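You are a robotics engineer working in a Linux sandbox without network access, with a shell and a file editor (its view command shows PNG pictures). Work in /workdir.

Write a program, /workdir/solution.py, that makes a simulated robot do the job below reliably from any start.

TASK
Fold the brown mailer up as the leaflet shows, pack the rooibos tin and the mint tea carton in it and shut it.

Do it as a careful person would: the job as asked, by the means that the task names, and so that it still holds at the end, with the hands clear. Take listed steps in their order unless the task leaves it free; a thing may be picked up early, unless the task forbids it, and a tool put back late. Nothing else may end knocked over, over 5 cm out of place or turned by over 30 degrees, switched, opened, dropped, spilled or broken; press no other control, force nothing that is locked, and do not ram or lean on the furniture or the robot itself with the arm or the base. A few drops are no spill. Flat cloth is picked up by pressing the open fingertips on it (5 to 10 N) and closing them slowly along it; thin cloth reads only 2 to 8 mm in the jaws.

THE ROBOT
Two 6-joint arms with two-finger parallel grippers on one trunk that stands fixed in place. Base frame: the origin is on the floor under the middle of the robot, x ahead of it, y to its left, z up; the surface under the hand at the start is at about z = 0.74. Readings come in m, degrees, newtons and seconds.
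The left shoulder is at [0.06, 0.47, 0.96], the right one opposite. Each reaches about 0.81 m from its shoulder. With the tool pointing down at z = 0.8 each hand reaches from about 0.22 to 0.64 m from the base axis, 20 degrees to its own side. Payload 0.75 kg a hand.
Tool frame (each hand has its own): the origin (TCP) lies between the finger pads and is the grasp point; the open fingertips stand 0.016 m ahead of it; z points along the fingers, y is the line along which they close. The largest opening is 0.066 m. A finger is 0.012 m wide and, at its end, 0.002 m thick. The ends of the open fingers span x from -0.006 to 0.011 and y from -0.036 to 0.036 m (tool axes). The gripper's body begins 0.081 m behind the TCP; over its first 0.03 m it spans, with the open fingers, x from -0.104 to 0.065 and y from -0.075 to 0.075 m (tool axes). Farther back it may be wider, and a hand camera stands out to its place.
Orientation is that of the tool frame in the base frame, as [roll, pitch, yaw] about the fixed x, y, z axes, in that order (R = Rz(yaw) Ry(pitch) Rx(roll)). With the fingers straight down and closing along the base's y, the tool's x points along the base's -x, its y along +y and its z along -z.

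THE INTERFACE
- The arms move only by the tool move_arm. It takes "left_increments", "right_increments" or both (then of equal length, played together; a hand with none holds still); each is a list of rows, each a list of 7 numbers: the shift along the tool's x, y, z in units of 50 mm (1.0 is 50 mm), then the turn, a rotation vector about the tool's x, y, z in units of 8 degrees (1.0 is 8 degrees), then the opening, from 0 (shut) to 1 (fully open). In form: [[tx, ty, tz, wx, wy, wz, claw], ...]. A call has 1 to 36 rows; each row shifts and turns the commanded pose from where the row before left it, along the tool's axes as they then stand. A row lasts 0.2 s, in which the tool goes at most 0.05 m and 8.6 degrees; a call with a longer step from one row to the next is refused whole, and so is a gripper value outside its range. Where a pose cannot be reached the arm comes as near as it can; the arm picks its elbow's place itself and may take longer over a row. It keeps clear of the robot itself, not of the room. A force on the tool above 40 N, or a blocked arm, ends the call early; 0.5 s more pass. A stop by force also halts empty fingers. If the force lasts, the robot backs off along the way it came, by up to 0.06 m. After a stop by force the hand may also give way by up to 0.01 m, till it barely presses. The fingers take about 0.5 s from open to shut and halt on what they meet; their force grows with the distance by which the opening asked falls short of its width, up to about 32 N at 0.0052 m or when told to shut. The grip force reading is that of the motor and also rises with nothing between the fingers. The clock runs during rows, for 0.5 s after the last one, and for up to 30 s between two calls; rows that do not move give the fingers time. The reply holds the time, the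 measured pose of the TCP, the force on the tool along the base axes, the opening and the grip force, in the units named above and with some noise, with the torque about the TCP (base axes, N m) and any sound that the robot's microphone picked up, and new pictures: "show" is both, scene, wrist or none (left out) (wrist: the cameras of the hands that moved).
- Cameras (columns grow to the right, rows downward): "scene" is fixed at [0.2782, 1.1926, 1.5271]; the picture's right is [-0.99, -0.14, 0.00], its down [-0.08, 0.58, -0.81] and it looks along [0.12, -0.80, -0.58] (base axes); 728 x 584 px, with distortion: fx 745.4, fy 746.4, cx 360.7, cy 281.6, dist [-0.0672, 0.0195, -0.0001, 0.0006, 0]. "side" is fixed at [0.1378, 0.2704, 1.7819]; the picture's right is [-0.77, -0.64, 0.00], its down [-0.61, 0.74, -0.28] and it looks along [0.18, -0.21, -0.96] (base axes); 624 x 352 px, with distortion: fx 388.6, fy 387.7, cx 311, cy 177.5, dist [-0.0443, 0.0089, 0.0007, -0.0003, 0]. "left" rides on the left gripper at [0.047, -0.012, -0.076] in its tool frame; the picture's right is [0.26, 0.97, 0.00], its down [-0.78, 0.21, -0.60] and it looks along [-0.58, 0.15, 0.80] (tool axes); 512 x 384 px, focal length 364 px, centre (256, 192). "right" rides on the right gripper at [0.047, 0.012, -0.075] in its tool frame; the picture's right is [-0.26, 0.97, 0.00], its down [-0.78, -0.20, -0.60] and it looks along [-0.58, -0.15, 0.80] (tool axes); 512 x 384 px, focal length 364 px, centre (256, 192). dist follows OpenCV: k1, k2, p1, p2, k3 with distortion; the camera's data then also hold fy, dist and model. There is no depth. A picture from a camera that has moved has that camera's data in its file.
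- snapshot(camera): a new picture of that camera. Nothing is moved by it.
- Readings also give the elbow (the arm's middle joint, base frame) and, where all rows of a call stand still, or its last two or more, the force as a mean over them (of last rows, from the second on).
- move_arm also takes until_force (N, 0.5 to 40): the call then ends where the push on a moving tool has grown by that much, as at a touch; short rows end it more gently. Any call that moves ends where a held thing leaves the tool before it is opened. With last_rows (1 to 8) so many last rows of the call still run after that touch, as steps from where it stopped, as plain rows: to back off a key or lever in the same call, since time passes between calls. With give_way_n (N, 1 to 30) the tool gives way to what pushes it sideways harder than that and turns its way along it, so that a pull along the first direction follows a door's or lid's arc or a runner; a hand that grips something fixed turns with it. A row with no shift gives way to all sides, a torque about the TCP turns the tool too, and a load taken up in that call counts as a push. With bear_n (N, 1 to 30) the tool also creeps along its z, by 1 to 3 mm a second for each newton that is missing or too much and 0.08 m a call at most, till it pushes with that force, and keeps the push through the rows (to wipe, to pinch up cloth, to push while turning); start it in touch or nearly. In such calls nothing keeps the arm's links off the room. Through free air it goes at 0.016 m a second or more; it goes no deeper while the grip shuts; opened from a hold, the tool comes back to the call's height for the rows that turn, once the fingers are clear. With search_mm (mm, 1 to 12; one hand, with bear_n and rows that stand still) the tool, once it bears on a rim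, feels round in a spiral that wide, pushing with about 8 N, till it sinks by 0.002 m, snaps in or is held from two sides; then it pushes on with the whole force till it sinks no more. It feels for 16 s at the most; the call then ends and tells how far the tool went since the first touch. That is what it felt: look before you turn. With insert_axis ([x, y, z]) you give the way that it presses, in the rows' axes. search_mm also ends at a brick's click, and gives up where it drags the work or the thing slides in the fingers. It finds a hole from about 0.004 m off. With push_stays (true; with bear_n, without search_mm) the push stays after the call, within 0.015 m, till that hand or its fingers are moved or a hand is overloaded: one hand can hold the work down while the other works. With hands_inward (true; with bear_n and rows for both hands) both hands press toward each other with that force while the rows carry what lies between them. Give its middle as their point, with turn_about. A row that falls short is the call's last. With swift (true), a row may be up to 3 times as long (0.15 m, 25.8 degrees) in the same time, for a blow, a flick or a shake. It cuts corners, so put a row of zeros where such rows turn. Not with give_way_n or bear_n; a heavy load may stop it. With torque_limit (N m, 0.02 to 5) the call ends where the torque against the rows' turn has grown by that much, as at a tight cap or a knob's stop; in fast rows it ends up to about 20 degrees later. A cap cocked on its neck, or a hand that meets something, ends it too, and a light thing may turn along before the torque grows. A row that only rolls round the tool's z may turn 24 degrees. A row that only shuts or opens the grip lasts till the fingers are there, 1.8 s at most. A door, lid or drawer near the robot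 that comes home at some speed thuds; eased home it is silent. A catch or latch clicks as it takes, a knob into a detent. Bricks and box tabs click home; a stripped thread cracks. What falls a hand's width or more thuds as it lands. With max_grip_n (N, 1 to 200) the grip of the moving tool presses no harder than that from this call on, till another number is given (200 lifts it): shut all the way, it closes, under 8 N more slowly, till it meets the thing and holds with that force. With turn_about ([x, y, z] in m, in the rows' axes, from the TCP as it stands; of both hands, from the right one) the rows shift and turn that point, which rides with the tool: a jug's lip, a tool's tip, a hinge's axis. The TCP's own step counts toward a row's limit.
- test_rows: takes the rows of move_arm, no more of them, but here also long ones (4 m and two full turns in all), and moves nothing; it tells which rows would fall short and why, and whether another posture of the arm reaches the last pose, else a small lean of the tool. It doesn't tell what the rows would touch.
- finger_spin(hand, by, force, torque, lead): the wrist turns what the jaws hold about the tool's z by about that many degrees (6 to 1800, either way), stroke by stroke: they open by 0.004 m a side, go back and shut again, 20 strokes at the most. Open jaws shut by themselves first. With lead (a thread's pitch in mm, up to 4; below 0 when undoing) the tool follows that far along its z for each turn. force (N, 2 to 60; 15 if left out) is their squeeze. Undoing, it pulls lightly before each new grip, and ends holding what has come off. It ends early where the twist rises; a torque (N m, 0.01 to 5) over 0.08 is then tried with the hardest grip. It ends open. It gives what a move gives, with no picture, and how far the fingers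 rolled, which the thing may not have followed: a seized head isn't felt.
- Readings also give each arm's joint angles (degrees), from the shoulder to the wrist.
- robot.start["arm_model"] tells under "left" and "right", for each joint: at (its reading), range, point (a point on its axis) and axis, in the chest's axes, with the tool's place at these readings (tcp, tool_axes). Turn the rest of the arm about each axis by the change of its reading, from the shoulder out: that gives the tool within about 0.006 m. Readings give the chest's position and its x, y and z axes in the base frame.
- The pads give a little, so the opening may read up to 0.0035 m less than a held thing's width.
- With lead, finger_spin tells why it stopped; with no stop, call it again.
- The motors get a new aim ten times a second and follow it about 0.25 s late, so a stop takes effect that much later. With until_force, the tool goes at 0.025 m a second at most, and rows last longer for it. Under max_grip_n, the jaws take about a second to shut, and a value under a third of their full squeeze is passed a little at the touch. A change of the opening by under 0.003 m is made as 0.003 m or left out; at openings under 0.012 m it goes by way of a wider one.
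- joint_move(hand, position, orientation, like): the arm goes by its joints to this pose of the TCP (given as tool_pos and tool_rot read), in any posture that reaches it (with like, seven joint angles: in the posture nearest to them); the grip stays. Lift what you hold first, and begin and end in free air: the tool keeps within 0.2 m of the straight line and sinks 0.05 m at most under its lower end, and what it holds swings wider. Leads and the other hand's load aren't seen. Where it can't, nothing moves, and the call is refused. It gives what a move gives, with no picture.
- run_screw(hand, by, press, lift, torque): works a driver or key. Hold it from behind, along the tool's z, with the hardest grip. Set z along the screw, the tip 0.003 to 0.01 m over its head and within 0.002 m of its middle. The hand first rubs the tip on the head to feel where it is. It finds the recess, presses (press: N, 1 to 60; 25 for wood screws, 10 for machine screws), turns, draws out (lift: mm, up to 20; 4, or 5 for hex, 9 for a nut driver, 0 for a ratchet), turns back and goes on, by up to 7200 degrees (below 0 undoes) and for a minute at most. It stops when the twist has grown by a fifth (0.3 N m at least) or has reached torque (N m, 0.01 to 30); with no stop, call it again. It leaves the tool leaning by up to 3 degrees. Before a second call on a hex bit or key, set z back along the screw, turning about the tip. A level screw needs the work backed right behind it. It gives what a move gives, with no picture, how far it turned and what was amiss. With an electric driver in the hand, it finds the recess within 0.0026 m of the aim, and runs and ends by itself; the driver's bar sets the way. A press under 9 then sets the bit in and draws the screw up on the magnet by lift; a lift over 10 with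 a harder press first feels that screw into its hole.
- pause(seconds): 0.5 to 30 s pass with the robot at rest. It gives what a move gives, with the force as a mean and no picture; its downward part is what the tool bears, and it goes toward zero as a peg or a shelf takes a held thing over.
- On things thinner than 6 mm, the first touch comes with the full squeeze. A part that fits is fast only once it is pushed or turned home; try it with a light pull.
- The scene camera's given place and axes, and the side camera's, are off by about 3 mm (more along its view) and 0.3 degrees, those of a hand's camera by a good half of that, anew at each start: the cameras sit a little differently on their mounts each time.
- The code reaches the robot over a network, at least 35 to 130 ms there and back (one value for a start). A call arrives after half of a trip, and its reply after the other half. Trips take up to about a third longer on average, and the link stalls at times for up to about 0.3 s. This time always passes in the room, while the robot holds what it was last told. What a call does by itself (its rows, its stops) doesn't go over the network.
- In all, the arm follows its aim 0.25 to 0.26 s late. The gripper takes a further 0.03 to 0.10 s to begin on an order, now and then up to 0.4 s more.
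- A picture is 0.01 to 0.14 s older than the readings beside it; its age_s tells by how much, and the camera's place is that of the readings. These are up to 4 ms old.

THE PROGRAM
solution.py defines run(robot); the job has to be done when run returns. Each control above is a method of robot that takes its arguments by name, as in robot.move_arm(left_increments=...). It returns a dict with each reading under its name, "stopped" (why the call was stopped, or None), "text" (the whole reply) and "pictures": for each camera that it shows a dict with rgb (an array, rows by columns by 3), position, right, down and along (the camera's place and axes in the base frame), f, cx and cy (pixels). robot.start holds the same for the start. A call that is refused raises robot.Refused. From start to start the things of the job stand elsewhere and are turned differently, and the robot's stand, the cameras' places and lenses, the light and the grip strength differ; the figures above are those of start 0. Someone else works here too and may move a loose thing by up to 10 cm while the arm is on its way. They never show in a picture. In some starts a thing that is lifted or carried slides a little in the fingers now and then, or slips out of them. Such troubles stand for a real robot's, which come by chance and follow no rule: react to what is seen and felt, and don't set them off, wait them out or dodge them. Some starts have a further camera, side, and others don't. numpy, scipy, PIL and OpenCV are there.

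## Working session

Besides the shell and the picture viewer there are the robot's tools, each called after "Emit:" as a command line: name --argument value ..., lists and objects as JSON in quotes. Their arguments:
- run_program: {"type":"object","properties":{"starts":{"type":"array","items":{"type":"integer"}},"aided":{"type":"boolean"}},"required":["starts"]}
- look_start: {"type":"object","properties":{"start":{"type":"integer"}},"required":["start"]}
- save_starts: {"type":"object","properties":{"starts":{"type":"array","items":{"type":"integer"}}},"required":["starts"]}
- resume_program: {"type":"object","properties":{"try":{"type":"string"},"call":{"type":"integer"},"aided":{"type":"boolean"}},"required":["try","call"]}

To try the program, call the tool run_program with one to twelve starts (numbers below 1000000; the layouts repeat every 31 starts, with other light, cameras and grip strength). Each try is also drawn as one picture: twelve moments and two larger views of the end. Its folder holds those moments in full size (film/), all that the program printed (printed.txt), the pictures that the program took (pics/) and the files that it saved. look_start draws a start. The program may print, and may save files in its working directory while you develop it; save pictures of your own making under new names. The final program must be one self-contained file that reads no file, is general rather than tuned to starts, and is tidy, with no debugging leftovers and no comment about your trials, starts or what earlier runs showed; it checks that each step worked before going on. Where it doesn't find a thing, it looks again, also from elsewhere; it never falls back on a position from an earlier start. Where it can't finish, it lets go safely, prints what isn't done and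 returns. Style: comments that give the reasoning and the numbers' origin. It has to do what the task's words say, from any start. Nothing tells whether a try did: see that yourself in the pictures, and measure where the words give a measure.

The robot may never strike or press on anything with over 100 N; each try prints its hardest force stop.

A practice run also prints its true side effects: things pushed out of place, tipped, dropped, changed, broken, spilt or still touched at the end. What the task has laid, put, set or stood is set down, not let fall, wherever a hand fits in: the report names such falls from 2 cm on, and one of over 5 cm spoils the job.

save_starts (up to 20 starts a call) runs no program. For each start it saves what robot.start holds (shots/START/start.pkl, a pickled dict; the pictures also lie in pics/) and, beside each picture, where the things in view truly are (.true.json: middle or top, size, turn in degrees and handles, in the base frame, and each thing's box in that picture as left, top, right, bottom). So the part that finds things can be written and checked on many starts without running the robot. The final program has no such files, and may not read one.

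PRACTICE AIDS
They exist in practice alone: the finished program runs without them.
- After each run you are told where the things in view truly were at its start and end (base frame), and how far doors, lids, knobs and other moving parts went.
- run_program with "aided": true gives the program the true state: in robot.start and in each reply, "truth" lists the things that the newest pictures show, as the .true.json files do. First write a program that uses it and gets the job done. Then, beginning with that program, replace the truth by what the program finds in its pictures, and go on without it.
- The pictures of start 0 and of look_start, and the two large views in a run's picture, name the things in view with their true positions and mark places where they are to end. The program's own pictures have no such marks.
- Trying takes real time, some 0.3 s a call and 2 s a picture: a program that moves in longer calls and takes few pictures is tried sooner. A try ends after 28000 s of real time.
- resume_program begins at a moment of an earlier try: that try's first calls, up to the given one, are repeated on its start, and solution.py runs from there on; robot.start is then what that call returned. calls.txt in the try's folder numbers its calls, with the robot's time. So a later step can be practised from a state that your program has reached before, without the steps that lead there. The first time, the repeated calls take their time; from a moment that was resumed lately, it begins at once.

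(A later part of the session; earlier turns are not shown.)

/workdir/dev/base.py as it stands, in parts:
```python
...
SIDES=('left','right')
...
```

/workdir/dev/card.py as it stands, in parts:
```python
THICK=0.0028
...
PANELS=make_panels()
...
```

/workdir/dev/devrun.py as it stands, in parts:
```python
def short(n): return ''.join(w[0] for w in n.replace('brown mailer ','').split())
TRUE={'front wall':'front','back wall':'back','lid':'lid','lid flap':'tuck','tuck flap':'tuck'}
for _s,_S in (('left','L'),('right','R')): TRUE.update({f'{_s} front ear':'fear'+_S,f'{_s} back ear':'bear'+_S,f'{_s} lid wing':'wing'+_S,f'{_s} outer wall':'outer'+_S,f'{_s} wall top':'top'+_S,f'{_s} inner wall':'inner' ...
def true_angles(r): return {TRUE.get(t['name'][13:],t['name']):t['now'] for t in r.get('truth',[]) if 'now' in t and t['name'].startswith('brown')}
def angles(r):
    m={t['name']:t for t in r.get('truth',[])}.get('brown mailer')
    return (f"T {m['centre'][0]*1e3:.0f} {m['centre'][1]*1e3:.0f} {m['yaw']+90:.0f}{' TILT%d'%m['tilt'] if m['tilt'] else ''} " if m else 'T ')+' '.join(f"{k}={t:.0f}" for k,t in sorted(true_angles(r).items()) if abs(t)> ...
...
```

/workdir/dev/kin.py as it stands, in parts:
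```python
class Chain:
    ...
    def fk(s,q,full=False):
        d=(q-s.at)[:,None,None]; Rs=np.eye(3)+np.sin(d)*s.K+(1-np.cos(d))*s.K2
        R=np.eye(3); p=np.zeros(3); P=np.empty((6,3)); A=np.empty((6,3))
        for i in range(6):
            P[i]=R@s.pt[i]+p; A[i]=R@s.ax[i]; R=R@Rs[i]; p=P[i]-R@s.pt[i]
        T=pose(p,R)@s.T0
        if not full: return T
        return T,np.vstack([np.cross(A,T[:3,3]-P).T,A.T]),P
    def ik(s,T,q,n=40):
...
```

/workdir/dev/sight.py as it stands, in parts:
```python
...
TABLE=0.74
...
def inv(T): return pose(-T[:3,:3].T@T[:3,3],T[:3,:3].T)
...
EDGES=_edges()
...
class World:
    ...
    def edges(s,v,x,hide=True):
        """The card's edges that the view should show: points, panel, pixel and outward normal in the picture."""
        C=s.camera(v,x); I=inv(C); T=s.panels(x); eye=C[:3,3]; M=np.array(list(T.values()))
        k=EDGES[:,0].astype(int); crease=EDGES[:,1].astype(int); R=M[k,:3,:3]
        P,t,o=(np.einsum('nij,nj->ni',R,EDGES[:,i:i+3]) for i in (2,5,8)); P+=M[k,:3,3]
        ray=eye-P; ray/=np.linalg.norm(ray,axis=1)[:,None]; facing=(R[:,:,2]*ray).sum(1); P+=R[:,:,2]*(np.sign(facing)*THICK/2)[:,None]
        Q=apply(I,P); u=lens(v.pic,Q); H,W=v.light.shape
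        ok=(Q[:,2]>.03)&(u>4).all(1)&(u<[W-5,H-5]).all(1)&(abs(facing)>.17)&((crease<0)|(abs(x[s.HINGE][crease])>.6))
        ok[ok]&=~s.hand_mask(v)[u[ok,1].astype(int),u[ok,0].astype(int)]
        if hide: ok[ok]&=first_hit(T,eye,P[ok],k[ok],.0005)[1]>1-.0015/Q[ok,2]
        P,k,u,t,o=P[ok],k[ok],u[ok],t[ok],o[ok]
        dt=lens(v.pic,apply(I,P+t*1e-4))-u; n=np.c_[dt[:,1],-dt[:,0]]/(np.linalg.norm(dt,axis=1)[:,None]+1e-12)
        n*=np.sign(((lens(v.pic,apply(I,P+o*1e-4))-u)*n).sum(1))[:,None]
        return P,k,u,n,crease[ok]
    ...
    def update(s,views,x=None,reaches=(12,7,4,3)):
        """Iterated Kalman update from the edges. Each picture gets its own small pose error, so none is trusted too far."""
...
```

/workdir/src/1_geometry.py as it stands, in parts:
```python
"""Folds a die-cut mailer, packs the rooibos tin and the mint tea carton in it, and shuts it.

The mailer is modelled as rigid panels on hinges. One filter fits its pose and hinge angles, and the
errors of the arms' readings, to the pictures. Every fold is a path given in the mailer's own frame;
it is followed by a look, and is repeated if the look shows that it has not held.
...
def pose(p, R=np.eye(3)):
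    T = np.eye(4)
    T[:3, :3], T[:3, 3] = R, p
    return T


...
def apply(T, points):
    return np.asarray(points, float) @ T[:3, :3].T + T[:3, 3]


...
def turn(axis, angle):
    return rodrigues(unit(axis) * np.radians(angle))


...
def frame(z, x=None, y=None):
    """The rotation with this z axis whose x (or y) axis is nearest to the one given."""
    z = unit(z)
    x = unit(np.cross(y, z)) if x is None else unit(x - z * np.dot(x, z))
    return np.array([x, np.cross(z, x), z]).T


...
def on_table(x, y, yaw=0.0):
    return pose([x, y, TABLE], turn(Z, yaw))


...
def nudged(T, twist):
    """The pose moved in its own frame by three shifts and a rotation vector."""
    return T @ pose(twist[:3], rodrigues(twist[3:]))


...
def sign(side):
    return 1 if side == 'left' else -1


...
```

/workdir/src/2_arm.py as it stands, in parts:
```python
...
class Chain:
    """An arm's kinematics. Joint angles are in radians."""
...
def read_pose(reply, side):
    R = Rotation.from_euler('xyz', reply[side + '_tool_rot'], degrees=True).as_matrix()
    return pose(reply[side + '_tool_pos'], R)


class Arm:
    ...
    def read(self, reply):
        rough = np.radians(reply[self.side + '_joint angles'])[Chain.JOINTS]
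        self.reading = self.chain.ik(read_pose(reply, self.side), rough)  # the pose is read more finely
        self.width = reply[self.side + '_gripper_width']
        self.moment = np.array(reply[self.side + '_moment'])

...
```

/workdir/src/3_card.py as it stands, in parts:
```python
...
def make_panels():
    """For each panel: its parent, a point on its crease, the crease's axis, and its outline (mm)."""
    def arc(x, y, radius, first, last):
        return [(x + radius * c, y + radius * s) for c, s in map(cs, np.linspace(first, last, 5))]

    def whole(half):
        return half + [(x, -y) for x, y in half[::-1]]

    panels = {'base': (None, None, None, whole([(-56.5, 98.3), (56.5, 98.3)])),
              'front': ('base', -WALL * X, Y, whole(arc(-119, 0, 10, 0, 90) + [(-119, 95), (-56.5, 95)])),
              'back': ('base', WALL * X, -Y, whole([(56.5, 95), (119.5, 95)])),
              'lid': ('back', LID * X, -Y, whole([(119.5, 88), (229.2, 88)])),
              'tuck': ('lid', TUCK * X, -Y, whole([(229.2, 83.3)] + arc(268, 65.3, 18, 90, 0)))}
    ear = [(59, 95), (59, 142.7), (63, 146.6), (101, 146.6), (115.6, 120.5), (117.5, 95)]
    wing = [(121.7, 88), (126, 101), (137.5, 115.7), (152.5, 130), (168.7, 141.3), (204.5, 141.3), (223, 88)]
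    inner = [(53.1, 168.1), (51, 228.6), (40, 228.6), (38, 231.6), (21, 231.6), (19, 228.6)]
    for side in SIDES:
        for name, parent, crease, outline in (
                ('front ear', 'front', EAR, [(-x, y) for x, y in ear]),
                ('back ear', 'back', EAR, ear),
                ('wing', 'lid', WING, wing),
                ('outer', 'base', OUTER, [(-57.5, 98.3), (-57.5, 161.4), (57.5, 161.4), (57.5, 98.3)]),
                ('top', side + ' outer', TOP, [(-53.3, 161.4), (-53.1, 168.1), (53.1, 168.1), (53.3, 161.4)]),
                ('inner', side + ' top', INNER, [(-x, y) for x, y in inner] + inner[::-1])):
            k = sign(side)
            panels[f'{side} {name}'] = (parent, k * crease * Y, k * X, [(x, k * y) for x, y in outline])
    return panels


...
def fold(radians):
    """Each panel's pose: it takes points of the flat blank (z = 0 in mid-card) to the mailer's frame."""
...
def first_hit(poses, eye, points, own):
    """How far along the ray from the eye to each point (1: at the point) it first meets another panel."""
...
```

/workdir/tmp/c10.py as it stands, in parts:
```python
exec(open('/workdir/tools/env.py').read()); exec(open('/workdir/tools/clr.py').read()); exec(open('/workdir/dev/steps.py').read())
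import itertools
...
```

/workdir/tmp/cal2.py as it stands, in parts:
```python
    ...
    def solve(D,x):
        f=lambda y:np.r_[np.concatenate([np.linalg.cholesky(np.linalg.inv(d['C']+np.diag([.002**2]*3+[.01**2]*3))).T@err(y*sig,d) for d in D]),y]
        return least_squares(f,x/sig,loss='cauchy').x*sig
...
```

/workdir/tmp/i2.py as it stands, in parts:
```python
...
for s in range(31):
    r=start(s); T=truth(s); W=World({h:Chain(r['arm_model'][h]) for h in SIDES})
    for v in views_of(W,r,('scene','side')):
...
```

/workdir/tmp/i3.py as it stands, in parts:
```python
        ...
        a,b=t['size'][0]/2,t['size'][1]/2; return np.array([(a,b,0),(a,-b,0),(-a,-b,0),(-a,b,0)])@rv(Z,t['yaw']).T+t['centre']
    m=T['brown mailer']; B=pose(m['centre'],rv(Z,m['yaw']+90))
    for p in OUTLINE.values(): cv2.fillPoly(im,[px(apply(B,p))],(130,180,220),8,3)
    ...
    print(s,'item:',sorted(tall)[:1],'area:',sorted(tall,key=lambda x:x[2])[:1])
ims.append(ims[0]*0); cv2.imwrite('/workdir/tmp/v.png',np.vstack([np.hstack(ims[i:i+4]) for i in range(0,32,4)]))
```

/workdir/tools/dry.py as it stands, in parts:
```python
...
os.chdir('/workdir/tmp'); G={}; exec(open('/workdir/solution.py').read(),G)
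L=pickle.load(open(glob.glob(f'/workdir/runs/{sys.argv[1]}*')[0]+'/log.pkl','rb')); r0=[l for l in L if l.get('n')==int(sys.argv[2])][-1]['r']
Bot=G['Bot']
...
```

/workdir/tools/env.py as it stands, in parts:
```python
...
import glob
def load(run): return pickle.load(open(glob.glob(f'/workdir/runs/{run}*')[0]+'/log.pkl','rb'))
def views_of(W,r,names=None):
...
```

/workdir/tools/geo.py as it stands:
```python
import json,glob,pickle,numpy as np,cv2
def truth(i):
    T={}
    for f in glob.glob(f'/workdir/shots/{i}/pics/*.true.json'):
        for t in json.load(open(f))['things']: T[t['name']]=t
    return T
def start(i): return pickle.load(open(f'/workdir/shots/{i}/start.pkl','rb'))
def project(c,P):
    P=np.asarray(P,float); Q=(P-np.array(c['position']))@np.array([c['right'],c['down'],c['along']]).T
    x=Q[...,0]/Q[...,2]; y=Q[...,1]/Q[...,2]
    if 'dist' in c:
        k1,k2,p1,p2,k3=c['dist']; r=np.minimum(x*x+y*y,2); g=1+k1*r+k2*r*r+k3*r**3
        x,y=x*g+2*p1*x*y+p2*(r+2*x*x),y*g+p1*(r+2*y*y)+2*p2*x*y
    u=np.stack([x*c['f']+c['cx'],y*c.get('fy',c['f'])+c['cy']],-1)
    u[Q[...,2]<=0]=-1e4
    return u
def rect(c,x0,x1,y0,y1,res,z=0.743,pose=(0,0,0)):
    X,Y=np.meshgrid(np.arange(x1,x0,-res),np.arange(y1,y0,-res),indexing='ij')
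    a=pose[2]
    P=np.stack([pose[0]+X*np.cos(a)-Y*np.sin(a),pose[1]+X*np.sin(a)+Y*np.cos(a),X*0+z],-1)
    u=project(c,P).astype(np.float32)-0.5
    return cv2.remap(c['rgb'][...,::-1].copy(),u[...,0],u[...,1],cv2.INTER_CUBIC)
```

```bash
cd /workdir/src && cat > 4_sight.py <<'E'

# ---------------------------------------------------------------------------------------------------
# Sight
# ---------------------------------------------------------------------------------------------------

# Length and width of the two things to pack, and their common height, measured in pictures of them.
GOODS = {'rooibos tin': (0.080, 0.050), 'mint tea carton': (0.086, 0.046)}
GOODS_HEIGHT = 0.018
# The hand cameras' places on the tools, from the robot's description.
MOUNTS = {side: pose([0.0471, -0.0124 * sign(side), -0.0752],
                     frame([-0.5768, 0.1528 * sign(side), 0.8025], x=np.array([0.256 * sign(side), 0.9667, 0])))
          for side in SIDES}
# Three edges of the open +y finger that its camera sees, and three points that bound the finger's root.
FINGER_EDGES = np.array([[(-1.7, 33, 16.4), (7.8, 33, 16.4)], [(-1.7, 33, 16.4), (-18.2, 37.5, -30)],
                         [(7.8, 36.3, 16.4), (17.4, 55.6, -30)]]) / 1e3
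FINGER_ROOT = np.array([(23, 38, -55), (-27, 40, -55), (23, 66, -55)]) / 1e3
# Maps of the table have cells of 5 mm and cover all that the arms can reach.
CELL, MAP_CORNER = 0.005, np.array([-0.15, -0.75])
MAP = np.stack(np.meshgrid(np.arange(220), np.arange(300), indexing='ij'), -1) * CELL + MAP_CORNER


def lens(picture, points):
    """Pixels (as array indices) of points given in the camera's own frame."""
    z = np.maximum(points[..., 2], 1e-3)
    x, y = points[..., 0] / z, points[..., 1] / z
    if 'dist' in picture:
        k1, k2, p1, p2, k3 = picture['dist']
        r = np.minimum(x * x + y * y, 2)
        gain = 1 + k1 * r + k2 * r ** 2 + k3 * r ** 3
        x, y = (x * gain + 2 * p1 * x * y + p2 * (r + 2 * x * x), y * gain + p1 * (r + 2 * y * y) + 2 * p2 * x * y)
    return np.stack([x * picture['f'] + picture['cx'], y * picture.get('fy', picture['f']) + picture['cy']], -1) - 0.5


def sample(image, pixels):
    return map_coordinates(image, [pixels[..., 1], pixels[..., 0]], order=1, cval=np.nan)


def paint(image, corners):
    cv2.fillPoly(image, [np.int32(corners * 8)], 1, cv2.LINE_8, 3)


def goods_corners(name):
    length, width = GOODS[name]
    return (np.array(list(np.ndindex(2, 2, 2))) - [0.5, 0.5, 0]) * [length, width, GOODS_HEIGHT]


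def normals_of(tangents):
    return np.c_[tangents[:, 1], -tangents[:, 0]] / (np.linalg.norm(tangents, axis=1)[:, None] + 1e-12)


class View:
    """A picture, the readings it was taken at, and what each of its pixels shows.

    Colours are log(red / green) and log(blue / green) less those of the green table, which takes out
    both shade and the camera's cast. The card then lies near (0.3, -0.17), the tin near (0.8, -0.05)
    and the carton near (-0.35, -0.37).
    """

    def __init__(self, name, picture, tints, q=None, width=None):
        self.name, self.picture, self.q, self.width = name, picture, q, width
        logs = np.log(cv2.GaussianBlur(picture['rgb'].astype(np.float32), (0, 0), 0.7) + 4)
        self.light, self.red = logs[..., 1], logs[..., 0] - logs[..., 1]
        colour = cv2.GaussianBlur(np.dstack([self.red, logs[..., 2] - logs[..., 1]]), (0, 0), 1.0)
        r, b = colour.transpose(2, 0, 1)
        greenish = (abs(r + 0.17) < 0.15) & (abs(r + b + 0.29) < 0.11) & (self.light > np.log(70))
        if name not in tints and greenish.mean() > 0.03:
            tints[name] = np.median(colour[greenish], 0)
        r, b = (colour - tints.get(name, (-0.14, -0.12))).transpose(2, 0, 1)
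        self.card = (r > 0.19) & (r < 0.6) & (b < -0.08) & (b > -0.6) & (self.light > np.log(30))
        self.table = (abs(r) < 0.085) & (abs(b) < 0.07) & (self.light > np.log(40))
        self.goods = {'rooibos tin': (r > 0.4) & (b > -0.22 * r), 'mint tea carton': (r < -0.12) & (b < -0.13)}
        self.fingers = self.find_fingers()
        self.label = np.float32(self.card * 1.0 - self.table) * ~self.fingers
        self.small = cv2.resize(self.label, None, fx=1 / 4, fy=1 / 4, interpolation=cv2.INTER_AREA)

    def find_fingers(self):
        """Where a hand camera's own fingers are, with a margin of 8 pixels."""
        mask = np.zeros(self.light.shape, np.uint8)
        if self.name in SIDES:
            finger = np.vstack([FINGER_EDGES.reshape(-1, 3), FINGER_ROOT]) - (OPEN - self.width) / 2 * Y
            for k in (1, -1):
                hull = cv2.convexHull(np.int32(lens(self.picture, apply(inv(MOUNTS[self.name]), finger * [1, k, 1]))))
                cv2.fillPoly(mask, [hull], 1)
                cv2.polylines(mask, [hull], True, 1, 16)
        return mask > 0

    def find_edges(self, pixels, normals, reach):
        """How far along each normal an evenly lit face of card ends, and whether it does within reach."""
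        d = np.arange(-reach - 4, reach + 2.1, 0.5)
        line = pixels[:, None] + d[None, :, None] * normals[:, None]
        aside = 1.5 * normals_of(normals)[:, None]
        light, red, card = ((sample(image, line - aside) + sample(image, line) + sample(image, line + aside)) / 3
                            for image in (self.light, self.red, np.float32(self.card)))
        i = np.arange(8, len(d) - 4)
        even = np.exp(-((light[:, i - 8] - light[:, i - 4]) / 0.12) ** 2)
        contrast = abs(light[:, i - 2] - light[:, i + 2]) + 2 * np.maximum(red[:, i - 2] - red[:, i + 2], 0)
        strength = np.nan_to_num(contrast * card[:, i - 6] * even)
        slope = np.nan_to_num(np.hypot(light[:, i - 1] - light[:, i + 1], red[:, i - 1] - red[:, i + 1]))
        peak = np.zeros(slope.shape, bool)
        peak[:, 1:-1] = (slope[:, 1:-1] >= slope[:, :-2]) & (slope[:, 1:-1] > slope[:, 2:])
        row, best = np.arange(len(pixels)), (np.minimum(strength, 0.4) * peak * np.exp(-0.5 * (d[i] / reach) ** 2)).argmax(1)
        found = peak[row, best] & (strength[row, best] > 0.09)
        best = np.clip(best, 1, len(i) - 2)
        a, b, c = (slope[row, best + k] for k in (-1, 0, 1))
        return d[i][best] + 0.25 * np.clip((a - c) / (a - 2 * b + c - 1e-9), -2, 2), found


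class World:
    """A Kalman filter over the arms' joint offsets, the cameras' mounts, and the mailer's pose and hinges.

    The hands lie some degrees from where they are read. Nearly all of that is a constant offset of each
    joint, which views of the blank from a few postures fix to within a millimetre at the fingertips.
    """
    OFFSETS = {'left': slice(0, 6), 'right': slice(12, 18)}
    CAMERAS = {'left': slice(6, 12), 'right': slice(18, 24), 'scene': slice(24, 30), 'side': slice(30, 36)}
    MAILER, ANGLES, SIZE = slice(36, 39), slice(39, 55), 55

    def __init__(self, start):
        self.chain = {side: Chain(start['arm_model'][side], start['chest position']) for side in SIDES}
        # The first doubts are the errors that the robot's description gives.
        arm = [*np.radians([1.5, 1.5, 1.5, 3, 3, 3]), 0.0012, 0.0012, 0.002, 0.003, 0.003, 0.003]
        fixed = [0.003, 0.003, 0.006, 0.006, 0.006, 0.006]
        self.x = np.zeros(self.SIZE)
        self.P = np.diag(np.square(arm * 2 + fixed * 2 + [0.1, 0.1, 0.5] + [1e-4] * len(HINGES)))

    def mailer(self, x=None):
        x, y, yaw = (self.x if x is None else x)[self.MAILER]
        return on_table(x, y, np.degrees(yaw))

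    def panels(self, x=None):
        x = self.x if x is None else x
        mailer = self.mailer(x)
        return {name: mailer @ T for name, T in fold(x[self.ANGLES]).items()}

    def slot(self, hinge):
        return self.ANGLES.start + HINGES.index(hinge)

    def angle(self, hinge):
        return np.degrees(self.x[self.slot(hinge)])

    def reset(self, i, value, doubt):
        self.P[i, :] = self.P[:, i] = 0
        self.x[i], self.P[i, i] = value, doubt ** 2

    def expect(self, angles, doubt=5):
        for hinge, angle in angles.items():
            self.reset(self.slot(hinge), np.radians(angle), np.radians(doubt))

    def expect_mailer(self, T, doubt):
        """Set the mailer's pose; it turns by about 7 radians for each metre that it is shifted by mishap."""
        values = *T[:2, 3], np.arctan2(T[1, 0], T[0, 0])
        for i, value, scale in zip(range(self.MAILER.start, self.MAILER.stop), values, (1, 1, 7)):
            self.reset(i, value, doubt * scale)

    def camera(self, view, x=None):
        x = self.x if x is None else x
        if view.name in SIDES:
            T = self.chain[view.name].fk(view.q + x[self.OFFSETS[view.name]]) @ MOUNTS[view.name]
        else:
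            T = pose(view.picture['position'], frame(view.picture['along'], x=np.array(view.picture['right'])))
        return nudged(T, x[self.CAMERAS[view.name]])

    # Coarse fit: the model's silhouette against the pixels of card and of table, at a quarter of the size.

    def silhouettes(self, views, x):
        panels = self.panels(x)
        for view in views:
            mask, to_camera = np.zeros(view.small.shape, np.uint8), inv(self.camera(view, x))
            for name, T in panels.items():
                points = apply(to_camera @ T, OUTLINES[name])
                if points[:, 2].max() > 0.02:
                    points[:, 2] = np.maximum(points[:, 2], 0.02)
                    paint(mask, (lens(view.picture, points) + 0.5) / 4 - 0.5)
            yield view, mask

    def cover(self, views, x):
        return sum((mask * view.small).sum() for view, mask in self.silhouettes(views, x))

    def mismatch(self, views, x):
        """The share of the model that lies on bare table, plus that of a band round it that shows card."""
        counts = np.zeros(4)
        for view, mask in self.silhouettes(views, x):
            core = cv2.erode(mask, np.ones((3, 3), np.uint8)) > 0
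            band = cv2.dilate(mask, np.ones((11, 11), np.uint8)) > cv2.dilate(mask, np.ones((3, 3), np.uint8))
            counts += [(view.small[core] < -0.5).sum(), (view.small[core] > 0.5).sum(),
                       (view.small[band] > 0.5).sum(), (view.small[band] < -0.5).sum()]
        if counts[1] < 100:
            return 1.0
        return counts[0] / counts[:2].sum() + counts[2] / max(counts[2:].sum(), 1)

    def search(self, views, x, rounds=8, n=100):
        """Cross-entropy search for the best cover, along those doubts that move the outline visibly."""
        root = np.linalg.cholesky(self.P + 1e-14 * np.eye(self.SIZE))
        J = np.vstack([self.jacobian(view, x, *self.edges(view, x, hide=False)) for view in views]) @ root
        if not len(J):
            return x
        _, pixels, directions = np.linalg.svd(J / np.sqrt(len(J)), full_matrices=False)
        basis = root @ directions[:max(1, (pixels > 1.5).sum())].T
        score = lambda y: self.cover(views, x + basis @ y) - 8 * y @ y
        rng, mean, spread = np.random.default_rng(0), np.zeros(basis.shape[1]), 1.5 * np.eye(basis.shape[1])
        best = mean
        for _ in range(rounds):
            top = np.array(sorted(rng.multivariate_normal(mean, spread, n), key=score)[-n // 8:])
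            move = top.mean(0) - mean
            spread = 0.35 * spread + 0.65 * np.atleast_2d(np.cov(top.T, bias=True)) + 0.3 * np.outer(move, move)
            mean = mean + move
            best = max(best, top[-1], mean, key=score)
        return x + basis @ best

    def scan(self, views, x, hinges):
        """Try each hinge over its whole range; it leaves its expected angle only for a clearly better cover."""
        x = x.copy()
        for hinge in hinges:
            i = self.slot(hinge)

            def score(angle):
                x[i] = angle
                return self.cover(views, x) - 25 * min(abs(angle - self.x[i]) / np.radians(15), 1)
            x[i] = max([self.x[i], *np.radians(np.arange(0, 121, 4))], key=score)
        return x

    # Fine fit: the model's edges against the edges in the pictures.

    def edges(self, view, x, hide=True):
        """The edge points that the view should show: place, panel, pixel and outward normal in the picture."""
        camera, panels = self.camera(view, x), self.panels(x)
        to_camera, eye = inv(camera), camera[:3, 3]
        owner, hinge = EDGES[:, :2].T.astype(int)
        poses = np.array(list(panels.values()))[owner]
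        points, along, out = (np.einsum('nij,nj->ni', poses[:, :3, :3], EDGES[:, i:i + 3]) for i in (2, 5, 8))
        points += poses[:, :3, 3]
        facing = (poses[:, :3, 2] * (eye - points)).sum(1) / np.linalg.norm(eye - points, axis=1)
        points += poses[:, :3, 2] * (np.sign(facing) * THICK / 2)[:, None]
        local = apply(to_camera, points)
        pixels = lens(view.picture, local)
        # A face seen at under 10 degrees is too thin, and a crease shows only from 35 degrees on.
        shown = ((local[:, 2] > 0.03) & (pixels > 4).all(1) & (pixels < np.subtract(view.light.shape[::-1], 5)).all(1)
                 & (abs(facing) > 0.17) & ((hinge < 0) | (abs(x[self.ANGLES][hinge]) > 0.6)))
        shown[shown] &= ~view.fingers[tuple(pixels[shown, ::-1].astype(int).T)]
        if hide:
            shown[shown] &= first_hit(panels, eye, points[shown], owner[shown]) > 1 - 0.0015 / local[shown, 2]
        points, pixels = points[shown], pixels[shown]
        along, out = (lens(view.picture, apply(to_camera, points + 1e-4 * v[shown])) - pixels for v in (along, out))
        normals = normals_of(along)
        return points, owner[shown], pixels, normals * np.sign((out * normals).sum(1))[:, None]

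    def jacobian(self, view, x, points, owner, pixels, normals):
        """By how many pixels each edge point moves along its normal for a change of each unknown."""
        camera, J = self.camera(view, x), np.zeros((len(points), self.SIZE))
        local = apply(inv(camera), points)
        gain = np.stack([((lens(view.picture, local + 1e-6 * e) - pixels) * normals).sum(1) / 1e-6
                         for e in np.eye(3)], 1) @ camera[:3, :3].T
        about = lambda axis, point: (np.cross(axis, points - point) * gain).sum(1)
        J[:, self.CAMERAS[view.name]] = -np.column_stack(
            [gain @ camera[:3, :3], *(about(axis, camera[:3, 3]) for axis in camera[:3, :3].T)])
        if view.name in SIDES:
            _, joints, axes = self.chain[view.name].place(view.q + x[self.OFFSETS[view.name]])
            J[:, self.OFFSETS[view.name]] = -np.column_stack(list(map(about, axes, joints)))
        J[:, self.MAILER] = np.c_[gain[:, :2], about(Z, self.mailer(x)[:3, 3])]
        panels = self.panels(x)
        for i, hinge in enumerate(HINGES):
            T, (_, point, axis, _) = panels[hinge], PANELS[hinge]
            J[:, self.slot(hinge)] = about(T[:3, :3] @ axis, apply(T, point)) * CARRIES[owner, i]
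        return J

    def refine(self, views, start, prior):
        """Iterated robust Kalman update. Returns how many edge points fit, the state and its covariance.

        Each picture gets a pose error of its own (0.4 mm, 0.07 degrees), so that none is trusted too far.
        """
        n, extra = self.SIZE, np.zeros(6 * len(views))
        z, z0 = np.r_[start, extra], np.r_[prior, extra]
        known = np.diag(np.r_[np.zeros(n), np.tile([0.0004] * 3 + [0.0012] * 3, len(views)) ** -2.0])
        known[:n, :n] = np.linalg.inv(self.P)
        for reach in (12, 7, 4, 3):
            rows, errors = [], []
            for i, view in enumerate(views):
                points, owner, pixels, normals = self.edges(view, z[:n])
                J = np.zeros((len(points), len(z)))
                J[:, :n] = self.jacobian(view, z[:n], points, owner, pixels, normals)
                J[:, n + 6 * i:n + 6 * i + 6] = J[:, self.CAMERAS[view.name]]
                error, found = view.find_edges(pixels + normals * (J[:, n:] @ z[n:])[:, None], normals, reach)
                rows.append(J[found])
                errors.append(error[found])
            J, error, change, scale = np.vstack(rows), np.concatenate(errors), np.zeros(len(z)), reach / 3.5
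            for _ in range(10):
                weight = (1 + ((error - J @ change) / scale) ** 2) ** -2 / max(scale, 1.2) ** 2
                information = known + J.T @ (J * weight[:, None])
                change = np.linalg.solve(information, J.T @ (weight * error) - known @ (z - z0))
            z += change
        return (abs(error - J @ change) < 1.3).sum(), z[:n], np.linalg.inv(information)[:n, :n]

    def look(self, views, hinges=(), rounds=8):
        """Fit the state to the views, if it can be made to match them. The hinges named may be anywhere."""
        fits = []
        for searching in (False, True):
            start = self.scan(views, self.x, hinges)
            if searching:
                start = self.scan(views, self.search(views, start, rounds), hinges)
            prior = self.x.copy()
            for hinge in hinges:
                prior[self.slot(hinge)] = start[self.slot(hinge)]
            count, x, P = self.refine(views, start, prior)
            fits.append((count * (1 - 3 * self.mismatch(views, x)), x, P))
        merit, x, P = max(fits, key=lambda fit: fit[0])
        good = merit > 20 and self.mismatch(views, x) < 0.1
        if good:
            self.x, self.P = x, P
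        return good

    def fit_mount(self, view):
        """The fingers' edges are fixed to the tool, so they show how its camera sits on it."""
        lines = FINGER_EDGES - (OPEN - view.width) / 2 * Y
        lines = np.concatenate([lines, lines * [1, -1, 1]])
        along = np.repeat(lines[:, 1] - lines[:, 0], 8, 0)
        points = np.repeat(lines[:, 0], 8, 0) + np.tile(np.linspace(0.15, 0.8, 8), 6)[:, None] * along
        inside = np.repeat([[0.001, 0.041, -0.005], [0.001, -0.041, -0.005]], 24, 0)
        project = lambda mount, p: lens(view.picture, apply(inv(nudged(MOUNTS[view.name], mount)), p))
        i, grey, change = self.CAMERAS[view.name], np.exp(view.light), np.zeros(self.SIZE)
        for reach in (14, 5):
            mount = (self.x + change)[i]
            pixels = project(mount, points)
            normals = normals_of(project(mount, points + 1e-3 * along) - pixels)
            normals *= np.sign(((pixels - project(mount, inside)) * normals).sum(1))[:, None]
            d = np.arange(-reach, reach, 0.25)
            grey_at = lambda k: sample(grey, pixels[:, None] + (d + k)[None, :, None] * normals[:, None])
            rise = np.nan_to_num(grey_at(0.7) - grey_at(-0.7)) * (grey_at(-3) < 90)  # the fingers are dark
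            found = rise.max(1) > 8
            J = np.zeros((found.sum(), self.SIZE))
            J[:, i] = np.stack([((project(mount + 1e-6 * e, points) - pixels) * normals).sum(1) / 1e-6
                                for e in np.eye(6)], 1)[found]
            error, weight = d[rise.argmax(1)][found] + J @ change, np.ones(len(J))
            for _ in range(6):
                P = np.linalg.inv(np.linalg.inv(self.P) + J.T @ (J * weight[:, None]) / 4)
                change = P @ (J.T @ (weight * error)) / 4
                weight = (1 + ((error - J @ change) / 1.5) ** 2) ** -2
        self.x, self.P = self.x + change, P

    # Searches over the whole table.

    def plan(self, view, image):
        """An image of the view's size, laid out as a map of the table."""
        local = apply(inv(self.camera(view)), np.dstack([MAP, np.full(MAP.shape[:2], TABLE + THICK / 2)]))
        pixels = np.float32(np.where(local[..., 2:] > 0.03, lens(view.picture, local), -9))
        return cv2.remap(np.float32(image), pixels[..., 0], pixels[..., 1], cv2.INTER_LINEAR)

    def find_blank(self, views):
        """Match the flat blank's outline, with a rim of table 30 mm wide, at every place and turn."""
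        seen, matches = np.float32(sum(self.plan(view, view.label) for view in views).clip(-1, 1)), []
        for yaw in range(-90, 91, 3):
            shape = np.zeros((131, 131), np.uint8)
            for outline in OUTLINES.values():
                paint(shape, (outline @ turn(Z, yaw).T / CELL + 65)[:, 1::-1])
            template = np.float32(2.0 * shape - cv2.dilate(shape, np.ones((13, 13), np.uint8)))
            _, match, _, (j, i) = cv2.minMaxLoc(cv2.matchTemplate(seen, template, cv2.TM_CCORR))
            matches.append((match, *MAP[i + 65, j + 65], yaw))
        self.expect_mailer(on_table(*max(matches)[1:]), 0.012)

    def find_goods(self, view, name, floor=TABLE):
        """The best fit of a thing lying at that height to a patch of its colour: (overlap, pose).

        The hull of the patch takes in the pale label. The overlap is 1 for a perfect fit.
        """
        camera, (height, width) = self.camera(view), view.light.shape
        border = np.float32([(0, 0), (width - 1, 0), (width - 1, height - 1), (0, height - 1)])
        mask = cv2.morphologyEx(np.uint8(view.goods[name]), cv2.MORPH_CLOSE, np.ones((5, 5), np.uint8))
        patches = sorted(cv2.findContours(mask, cv2.RETR_EXTERNAL, cv2.CHAIN_APPROX_SIMPLE)[0], key=cv2.contourArea)
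        lying = lambda v: pose([v[0] / 1e3, v[1] / 1e3, floor], turn(Z, v[2]))
        best = 0.0, None
        for patch in patches[-4:]:
            hull = np.float32(cv2.convexHull(patch))

            def misfit(v):
                outline = cv2.convexHull(np.float32(lens(view.picture, apply(inv(camera) @ lying(v), goods_corners(name)))))
                both = cv2.intersectConvexConvex(outline, hull)[0]
                return -both / (cv2.intersectConvexConvex(outline, border)[0] + cv2.contourArea(hull) - both)
            if cv2.contourArea(hull) < 40:
                continue
            centre = (hull[:, 0].mean(0) - [view.picture['cx'], view.picture['cy']]) / view.picture['f']
            ray = camera[:3, :3] @ [*centre, 1]
            place = camera[:3, 3] + ray * (floor + GOODS_HEIGHT / 2 - camera[2, 3]) / ray[2]
            if ray[2] > -0.1 or not (0.1 < place[0] < 0.75 and abs(place[1]) < 0.7):
                continue
            for guess in sorted(([*place[:2] * 1e3, yaw] for yaw in range(0, 180, 15)), key=misfit)[:2]:
                simplex = np.vstack([guess, guess + np.diag([10, 10, 12])])
                fit = minimize(misfit, guess, method='Nelder-Mead', options={'initial_simplex': simplex, 'xatol': 0.2})
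                best = max(best, (-fit.fun, lying(fit.x)), key=lambda b: b[0])
        return best

E
cd /workdir && cat > tools/env2.py <<'E'
import sys,glob,pickle,time; sys.path.insert(0,'/workdir/tools')
for f in sorted(glob.glob('/workdir/src/[1-6]_*.py')): exec(compile(open(f).read(),f,'exec'))
from geo import truth,start
np.set_printoptions(precision=3,suppress=True,linewidth=200)
def load(run): return pickle.load(open(glob.glob(f'/workdir/runs/{run}*')[0]+'/log.pkl','rb'))
def mkviews(W,r,tints,names=None):
    return [View(n,p,tints,*((W.chain[n].ik(read_pose(r,n),np.radians(r[n+'_joint angles'])[Chain.JOINTS]),r[n+'_gripper_width']) if n in SIDES else ())) for n,p in r['pictures'].items() if names is None or n in names]
TRUE={'front wall':'front','back wall':'back','lid':'lid','lid flap':'tuck','tuck flap':'tuck'}
for _s in SIDES: TRUE.update({f'{_s} front ear':_s+' front ear',f'{_s} back ear':_s+' back ear',f'{_s} lid wing':_s+' wing',f'{_s} outer wall':_s+' outer',f'{_s} wall top':_s+' top',f'{_s} inner wall':_s+' inner'})
def true_angles(r): return {TRUE[t['name'][13:]]:t['now'] for t in r.get('truth',[]) if 'now' in t and t['name'][13:] in TRUE}
def true_pose(r):
    m={t['name']:t for t in r.get('truth',[])}.get('brown mailer')
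    return None if m is None else np.array([*m['centre'][:2],np.radians(m['yaw']+90)])
def overlay(W,v,zoom=1.,x=None,gamma=.8):
    im=cv2.resize((255*(v.picture['rgb'][...,::-1]/255.)**gamma).astype(np.uint8),None,fx=zoom,fy=zoom,interpolation=cv2.INTER_CUBIC)
    P,k,u,n=W.edges(v,W.x if x is None else x); e,ok=v.find_edges(u,n,3)
    for p,g in zip(u,ok&(abs(e)<1.3)): cv2.circle(im,tuple(np.int32(((p+.5)*zoom-.5)*8)),8,(0,255,0) if g else (0,0,255),-1,cv2.LINE_AA,3)
    return im
def sheet(ims,cols=3,path='/workdir/tmp/v.png'):
    h,w=ims[0].shape[:2]; ims=[cv2.resize(i,(w,h),interpolation=cv2.INTER_AREA) for i in ims]; ims+=[ims[0]*0]*(-len(ims)%cols); cv2.imwrite(path,np.vstack([np.hstack(ims[i:i+cols]) for i in range(0,len(ims),cols)]))
E
cat > tmp/s1.py <<'E'
exec(open('/workdir/tools/env2.py').read())
for s in range(31):
    r=start(s); T=truth(s); m=T['brown mailer']; tp=np.array([*m['centre'][:2],np.radians(m['yaw']+90)]); out=''
    for names in (('scene',),('scene','side')):
        W=World(r); tints={}; V=mkviews(W,r,tints); t0=time.time()
        for v in V:
            if v.name in SIDES: W.fit_mount(v)
        F=[v for v in V if v.name in names]; W.find_blank(F); ok=W.look(F)
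        out+=f" {ok!s:5} {W.mismatch(F,W.x):.2f} {((W.x[36:39]-tp)*[1e3,1e3,57.3]).round().astype(int)} {time.time()-t0:.0f}s"
    for n in GOODS:
        out+=' |'
        for v in F:
            q,P=W.find_goods(v,n); out+=f' {q:.2f}'+('' if P is None else f':{np.linalg.norm(P[:2,3]-T[n]["centre"][:2])*1e3:.0f}')
    print(s,out,flush=True)
E
python3 tmp/s1.py
```

```text
0  True  0.00 [-2  0  0] 1s True  0.01 [-1  1  0] 1s | 0.94:1 0.96:2 | 0.88:3 0.66:16
1  True  0.01 [-1 -3  1] 1s True  0.01 [ 2 -3  0] 1s | 0.00 0.84:5 | 0.98:2 0.48:4
2  True  0.00 [ 2 -4  0] 1s True  0.00 [ 3 -2  0] 1s | 0.66:6 0.64:5 | 0.96:4 0.81:3
3  True  0.00 [ 8 -4 -1] 1s True  0.01 [ 3 -3  0] 2s | 0.89:6 0.92:5 | 0.98:4 0.34:5
4  True  0.01 [-2 -3  0] 1s True  0.02 [-1 -3  0] 2s | 0.53:4 0.61:12 | 0.97:3 0.97:3
5  True  0.01 [ 6 -9  0] 1s True  0.01 [ 0 -5  0] 2s | 0.92:5 0.64:4 | 0.95:5 0.96:4
6  True  0.02 [2 3 0] 1s True  0.03 [2 2 0] 2s | 0.95:2 0.69:2 | 0.00 0.31:4
7  True  0.00 [2 4 0] 1s True  0.01 [2 2 0] 2s | 0.49:27 0.91:3 | 0.98:4 0.52:4
8  True  0.04 [-2 -2  0] 1s True  0.04 [-3 -2  0] 2s | 0.95:4 0.62:3 | 0.77:2 0.97:1
9  True  0.00 [11 -2 -1] 1s True  0.00 [ 6  0 -1] 2s | 0.87:8 0.64:7 | 0.56:15 0.98:5
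10  True  0.01 [-2 -2  1] 1s True  0.01 [-2 -1  1] 2s | 0.62:4 0.72:4 | 0.98:1 0.92:2
11  True  0.00 [-9  0  0] 1s True  0.00 [-4 -2  0] 2s | 0.92:5 0.65:7 | 0.98:4 0.95:5
12  True  0.00 [3 2 0] 1s True  0.06 [3 3 0] 2s | 0.39:13 0.00 | 0.98:5 0.46:14
13  True  0.00 [-1 -2  0] 1s True  0.00 [ 1 -2  0] 2s | 0.89:3 0.92:4 | 0.99:2 0.49:2
14  True  0.00 [ 0 -3  0] 1s True  0.00 [ 1 -1  0] 2s | 0.95:2 0.64:3 | 0.97:1 0.97:0
15  True  0.01 [-5 -2  1] 1s True  0.02 [-2  0  0] 2s | 0.81:2 0.94:2 | 0.97:1 0.72:1
16  True  0.01 [ 7 -3  0] 1s True  0.01 [ 1 -1  0] 2s | 0.75:2 0.94:3 | 0.97:1 0.73:9
17  True  0.03 [0 1 0] 1s True  0.05 [ 1 -1  0] 2s | 0.92:2 0.95:3 | 0.95:3 0.61:3
18  True  0.01 [3 0 0] 1s True  0.03 [3 1 0] 2s | 0.60:5 0.48:2 | 0.98:3 0.70:3
19  True  0.00 [4 1 0] 1s True  0.02 [2 0 0] 2s | 0.89:4 0.00 | 0.97:2 0.21:37
20  True  0.00 [0 2 0] 1s True  0.00 [1 1 0] 2s | 0.96:2 0.68:9 | 0.96:0 0.98:1
21  True  0.02 [ 3 -1  1] 1s True  0.06 [ 3 -1  0] 2s | 0.93:4 0.95:3 | 0.66:5 0.37:4
22  True  0.00 [-3 -4  0] 1s True  0.00 [ 0 -2  0] 2s | 0.89:3 0.93:3 | 0.98:1 0.63:1
23  True  0.03 [ 4  0 -1] 1s True  0.04 [ 5 -1 -1] 2s | 0.96:5 0.65:7 | 0.97:4 0.97:4
24  True  0.00 [-3 -3  0] 1s True  0.01 [ 0 -3  0] 1s | 0.97:3 0.60:3 | 0.90:2 0.94:3
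25  True  0.00 [0 3 0] 1s True  0.01 [-1 -1  0] 2s | 0.90:2 0.91:3 | 0.71:1 0.55:12
26  True  0.00 [ 5 -6  0] 1s True  0.00 [-1 -2  0] 2s | 0.91:4 0.66:6 | 0.96:2 0.78:3
27  True  0.00 [2 1 0] 1s True  0.00 [3 1 0] 2s | 0.95:2 0.75:3 | 0.93:3 0.98:2
28  True  0.02 [1 5 0] 1s True  0.04 [-1  0  0] 1s | 0.97:1 0.91:2 | 0.63:16 0.73:7
29  True  0.01 [ 8 -1  0] 1s True  0.01 [2 0 0] 2s | 0.87:4 0.92:2 | 0.83:2 0.70:1
30  False 0.17 [  3 -14   1] 1s False 0.14 [ 3 -9  1] 2s | 0.45:23 0.52:10 | 0.95:13 0.67:1
```

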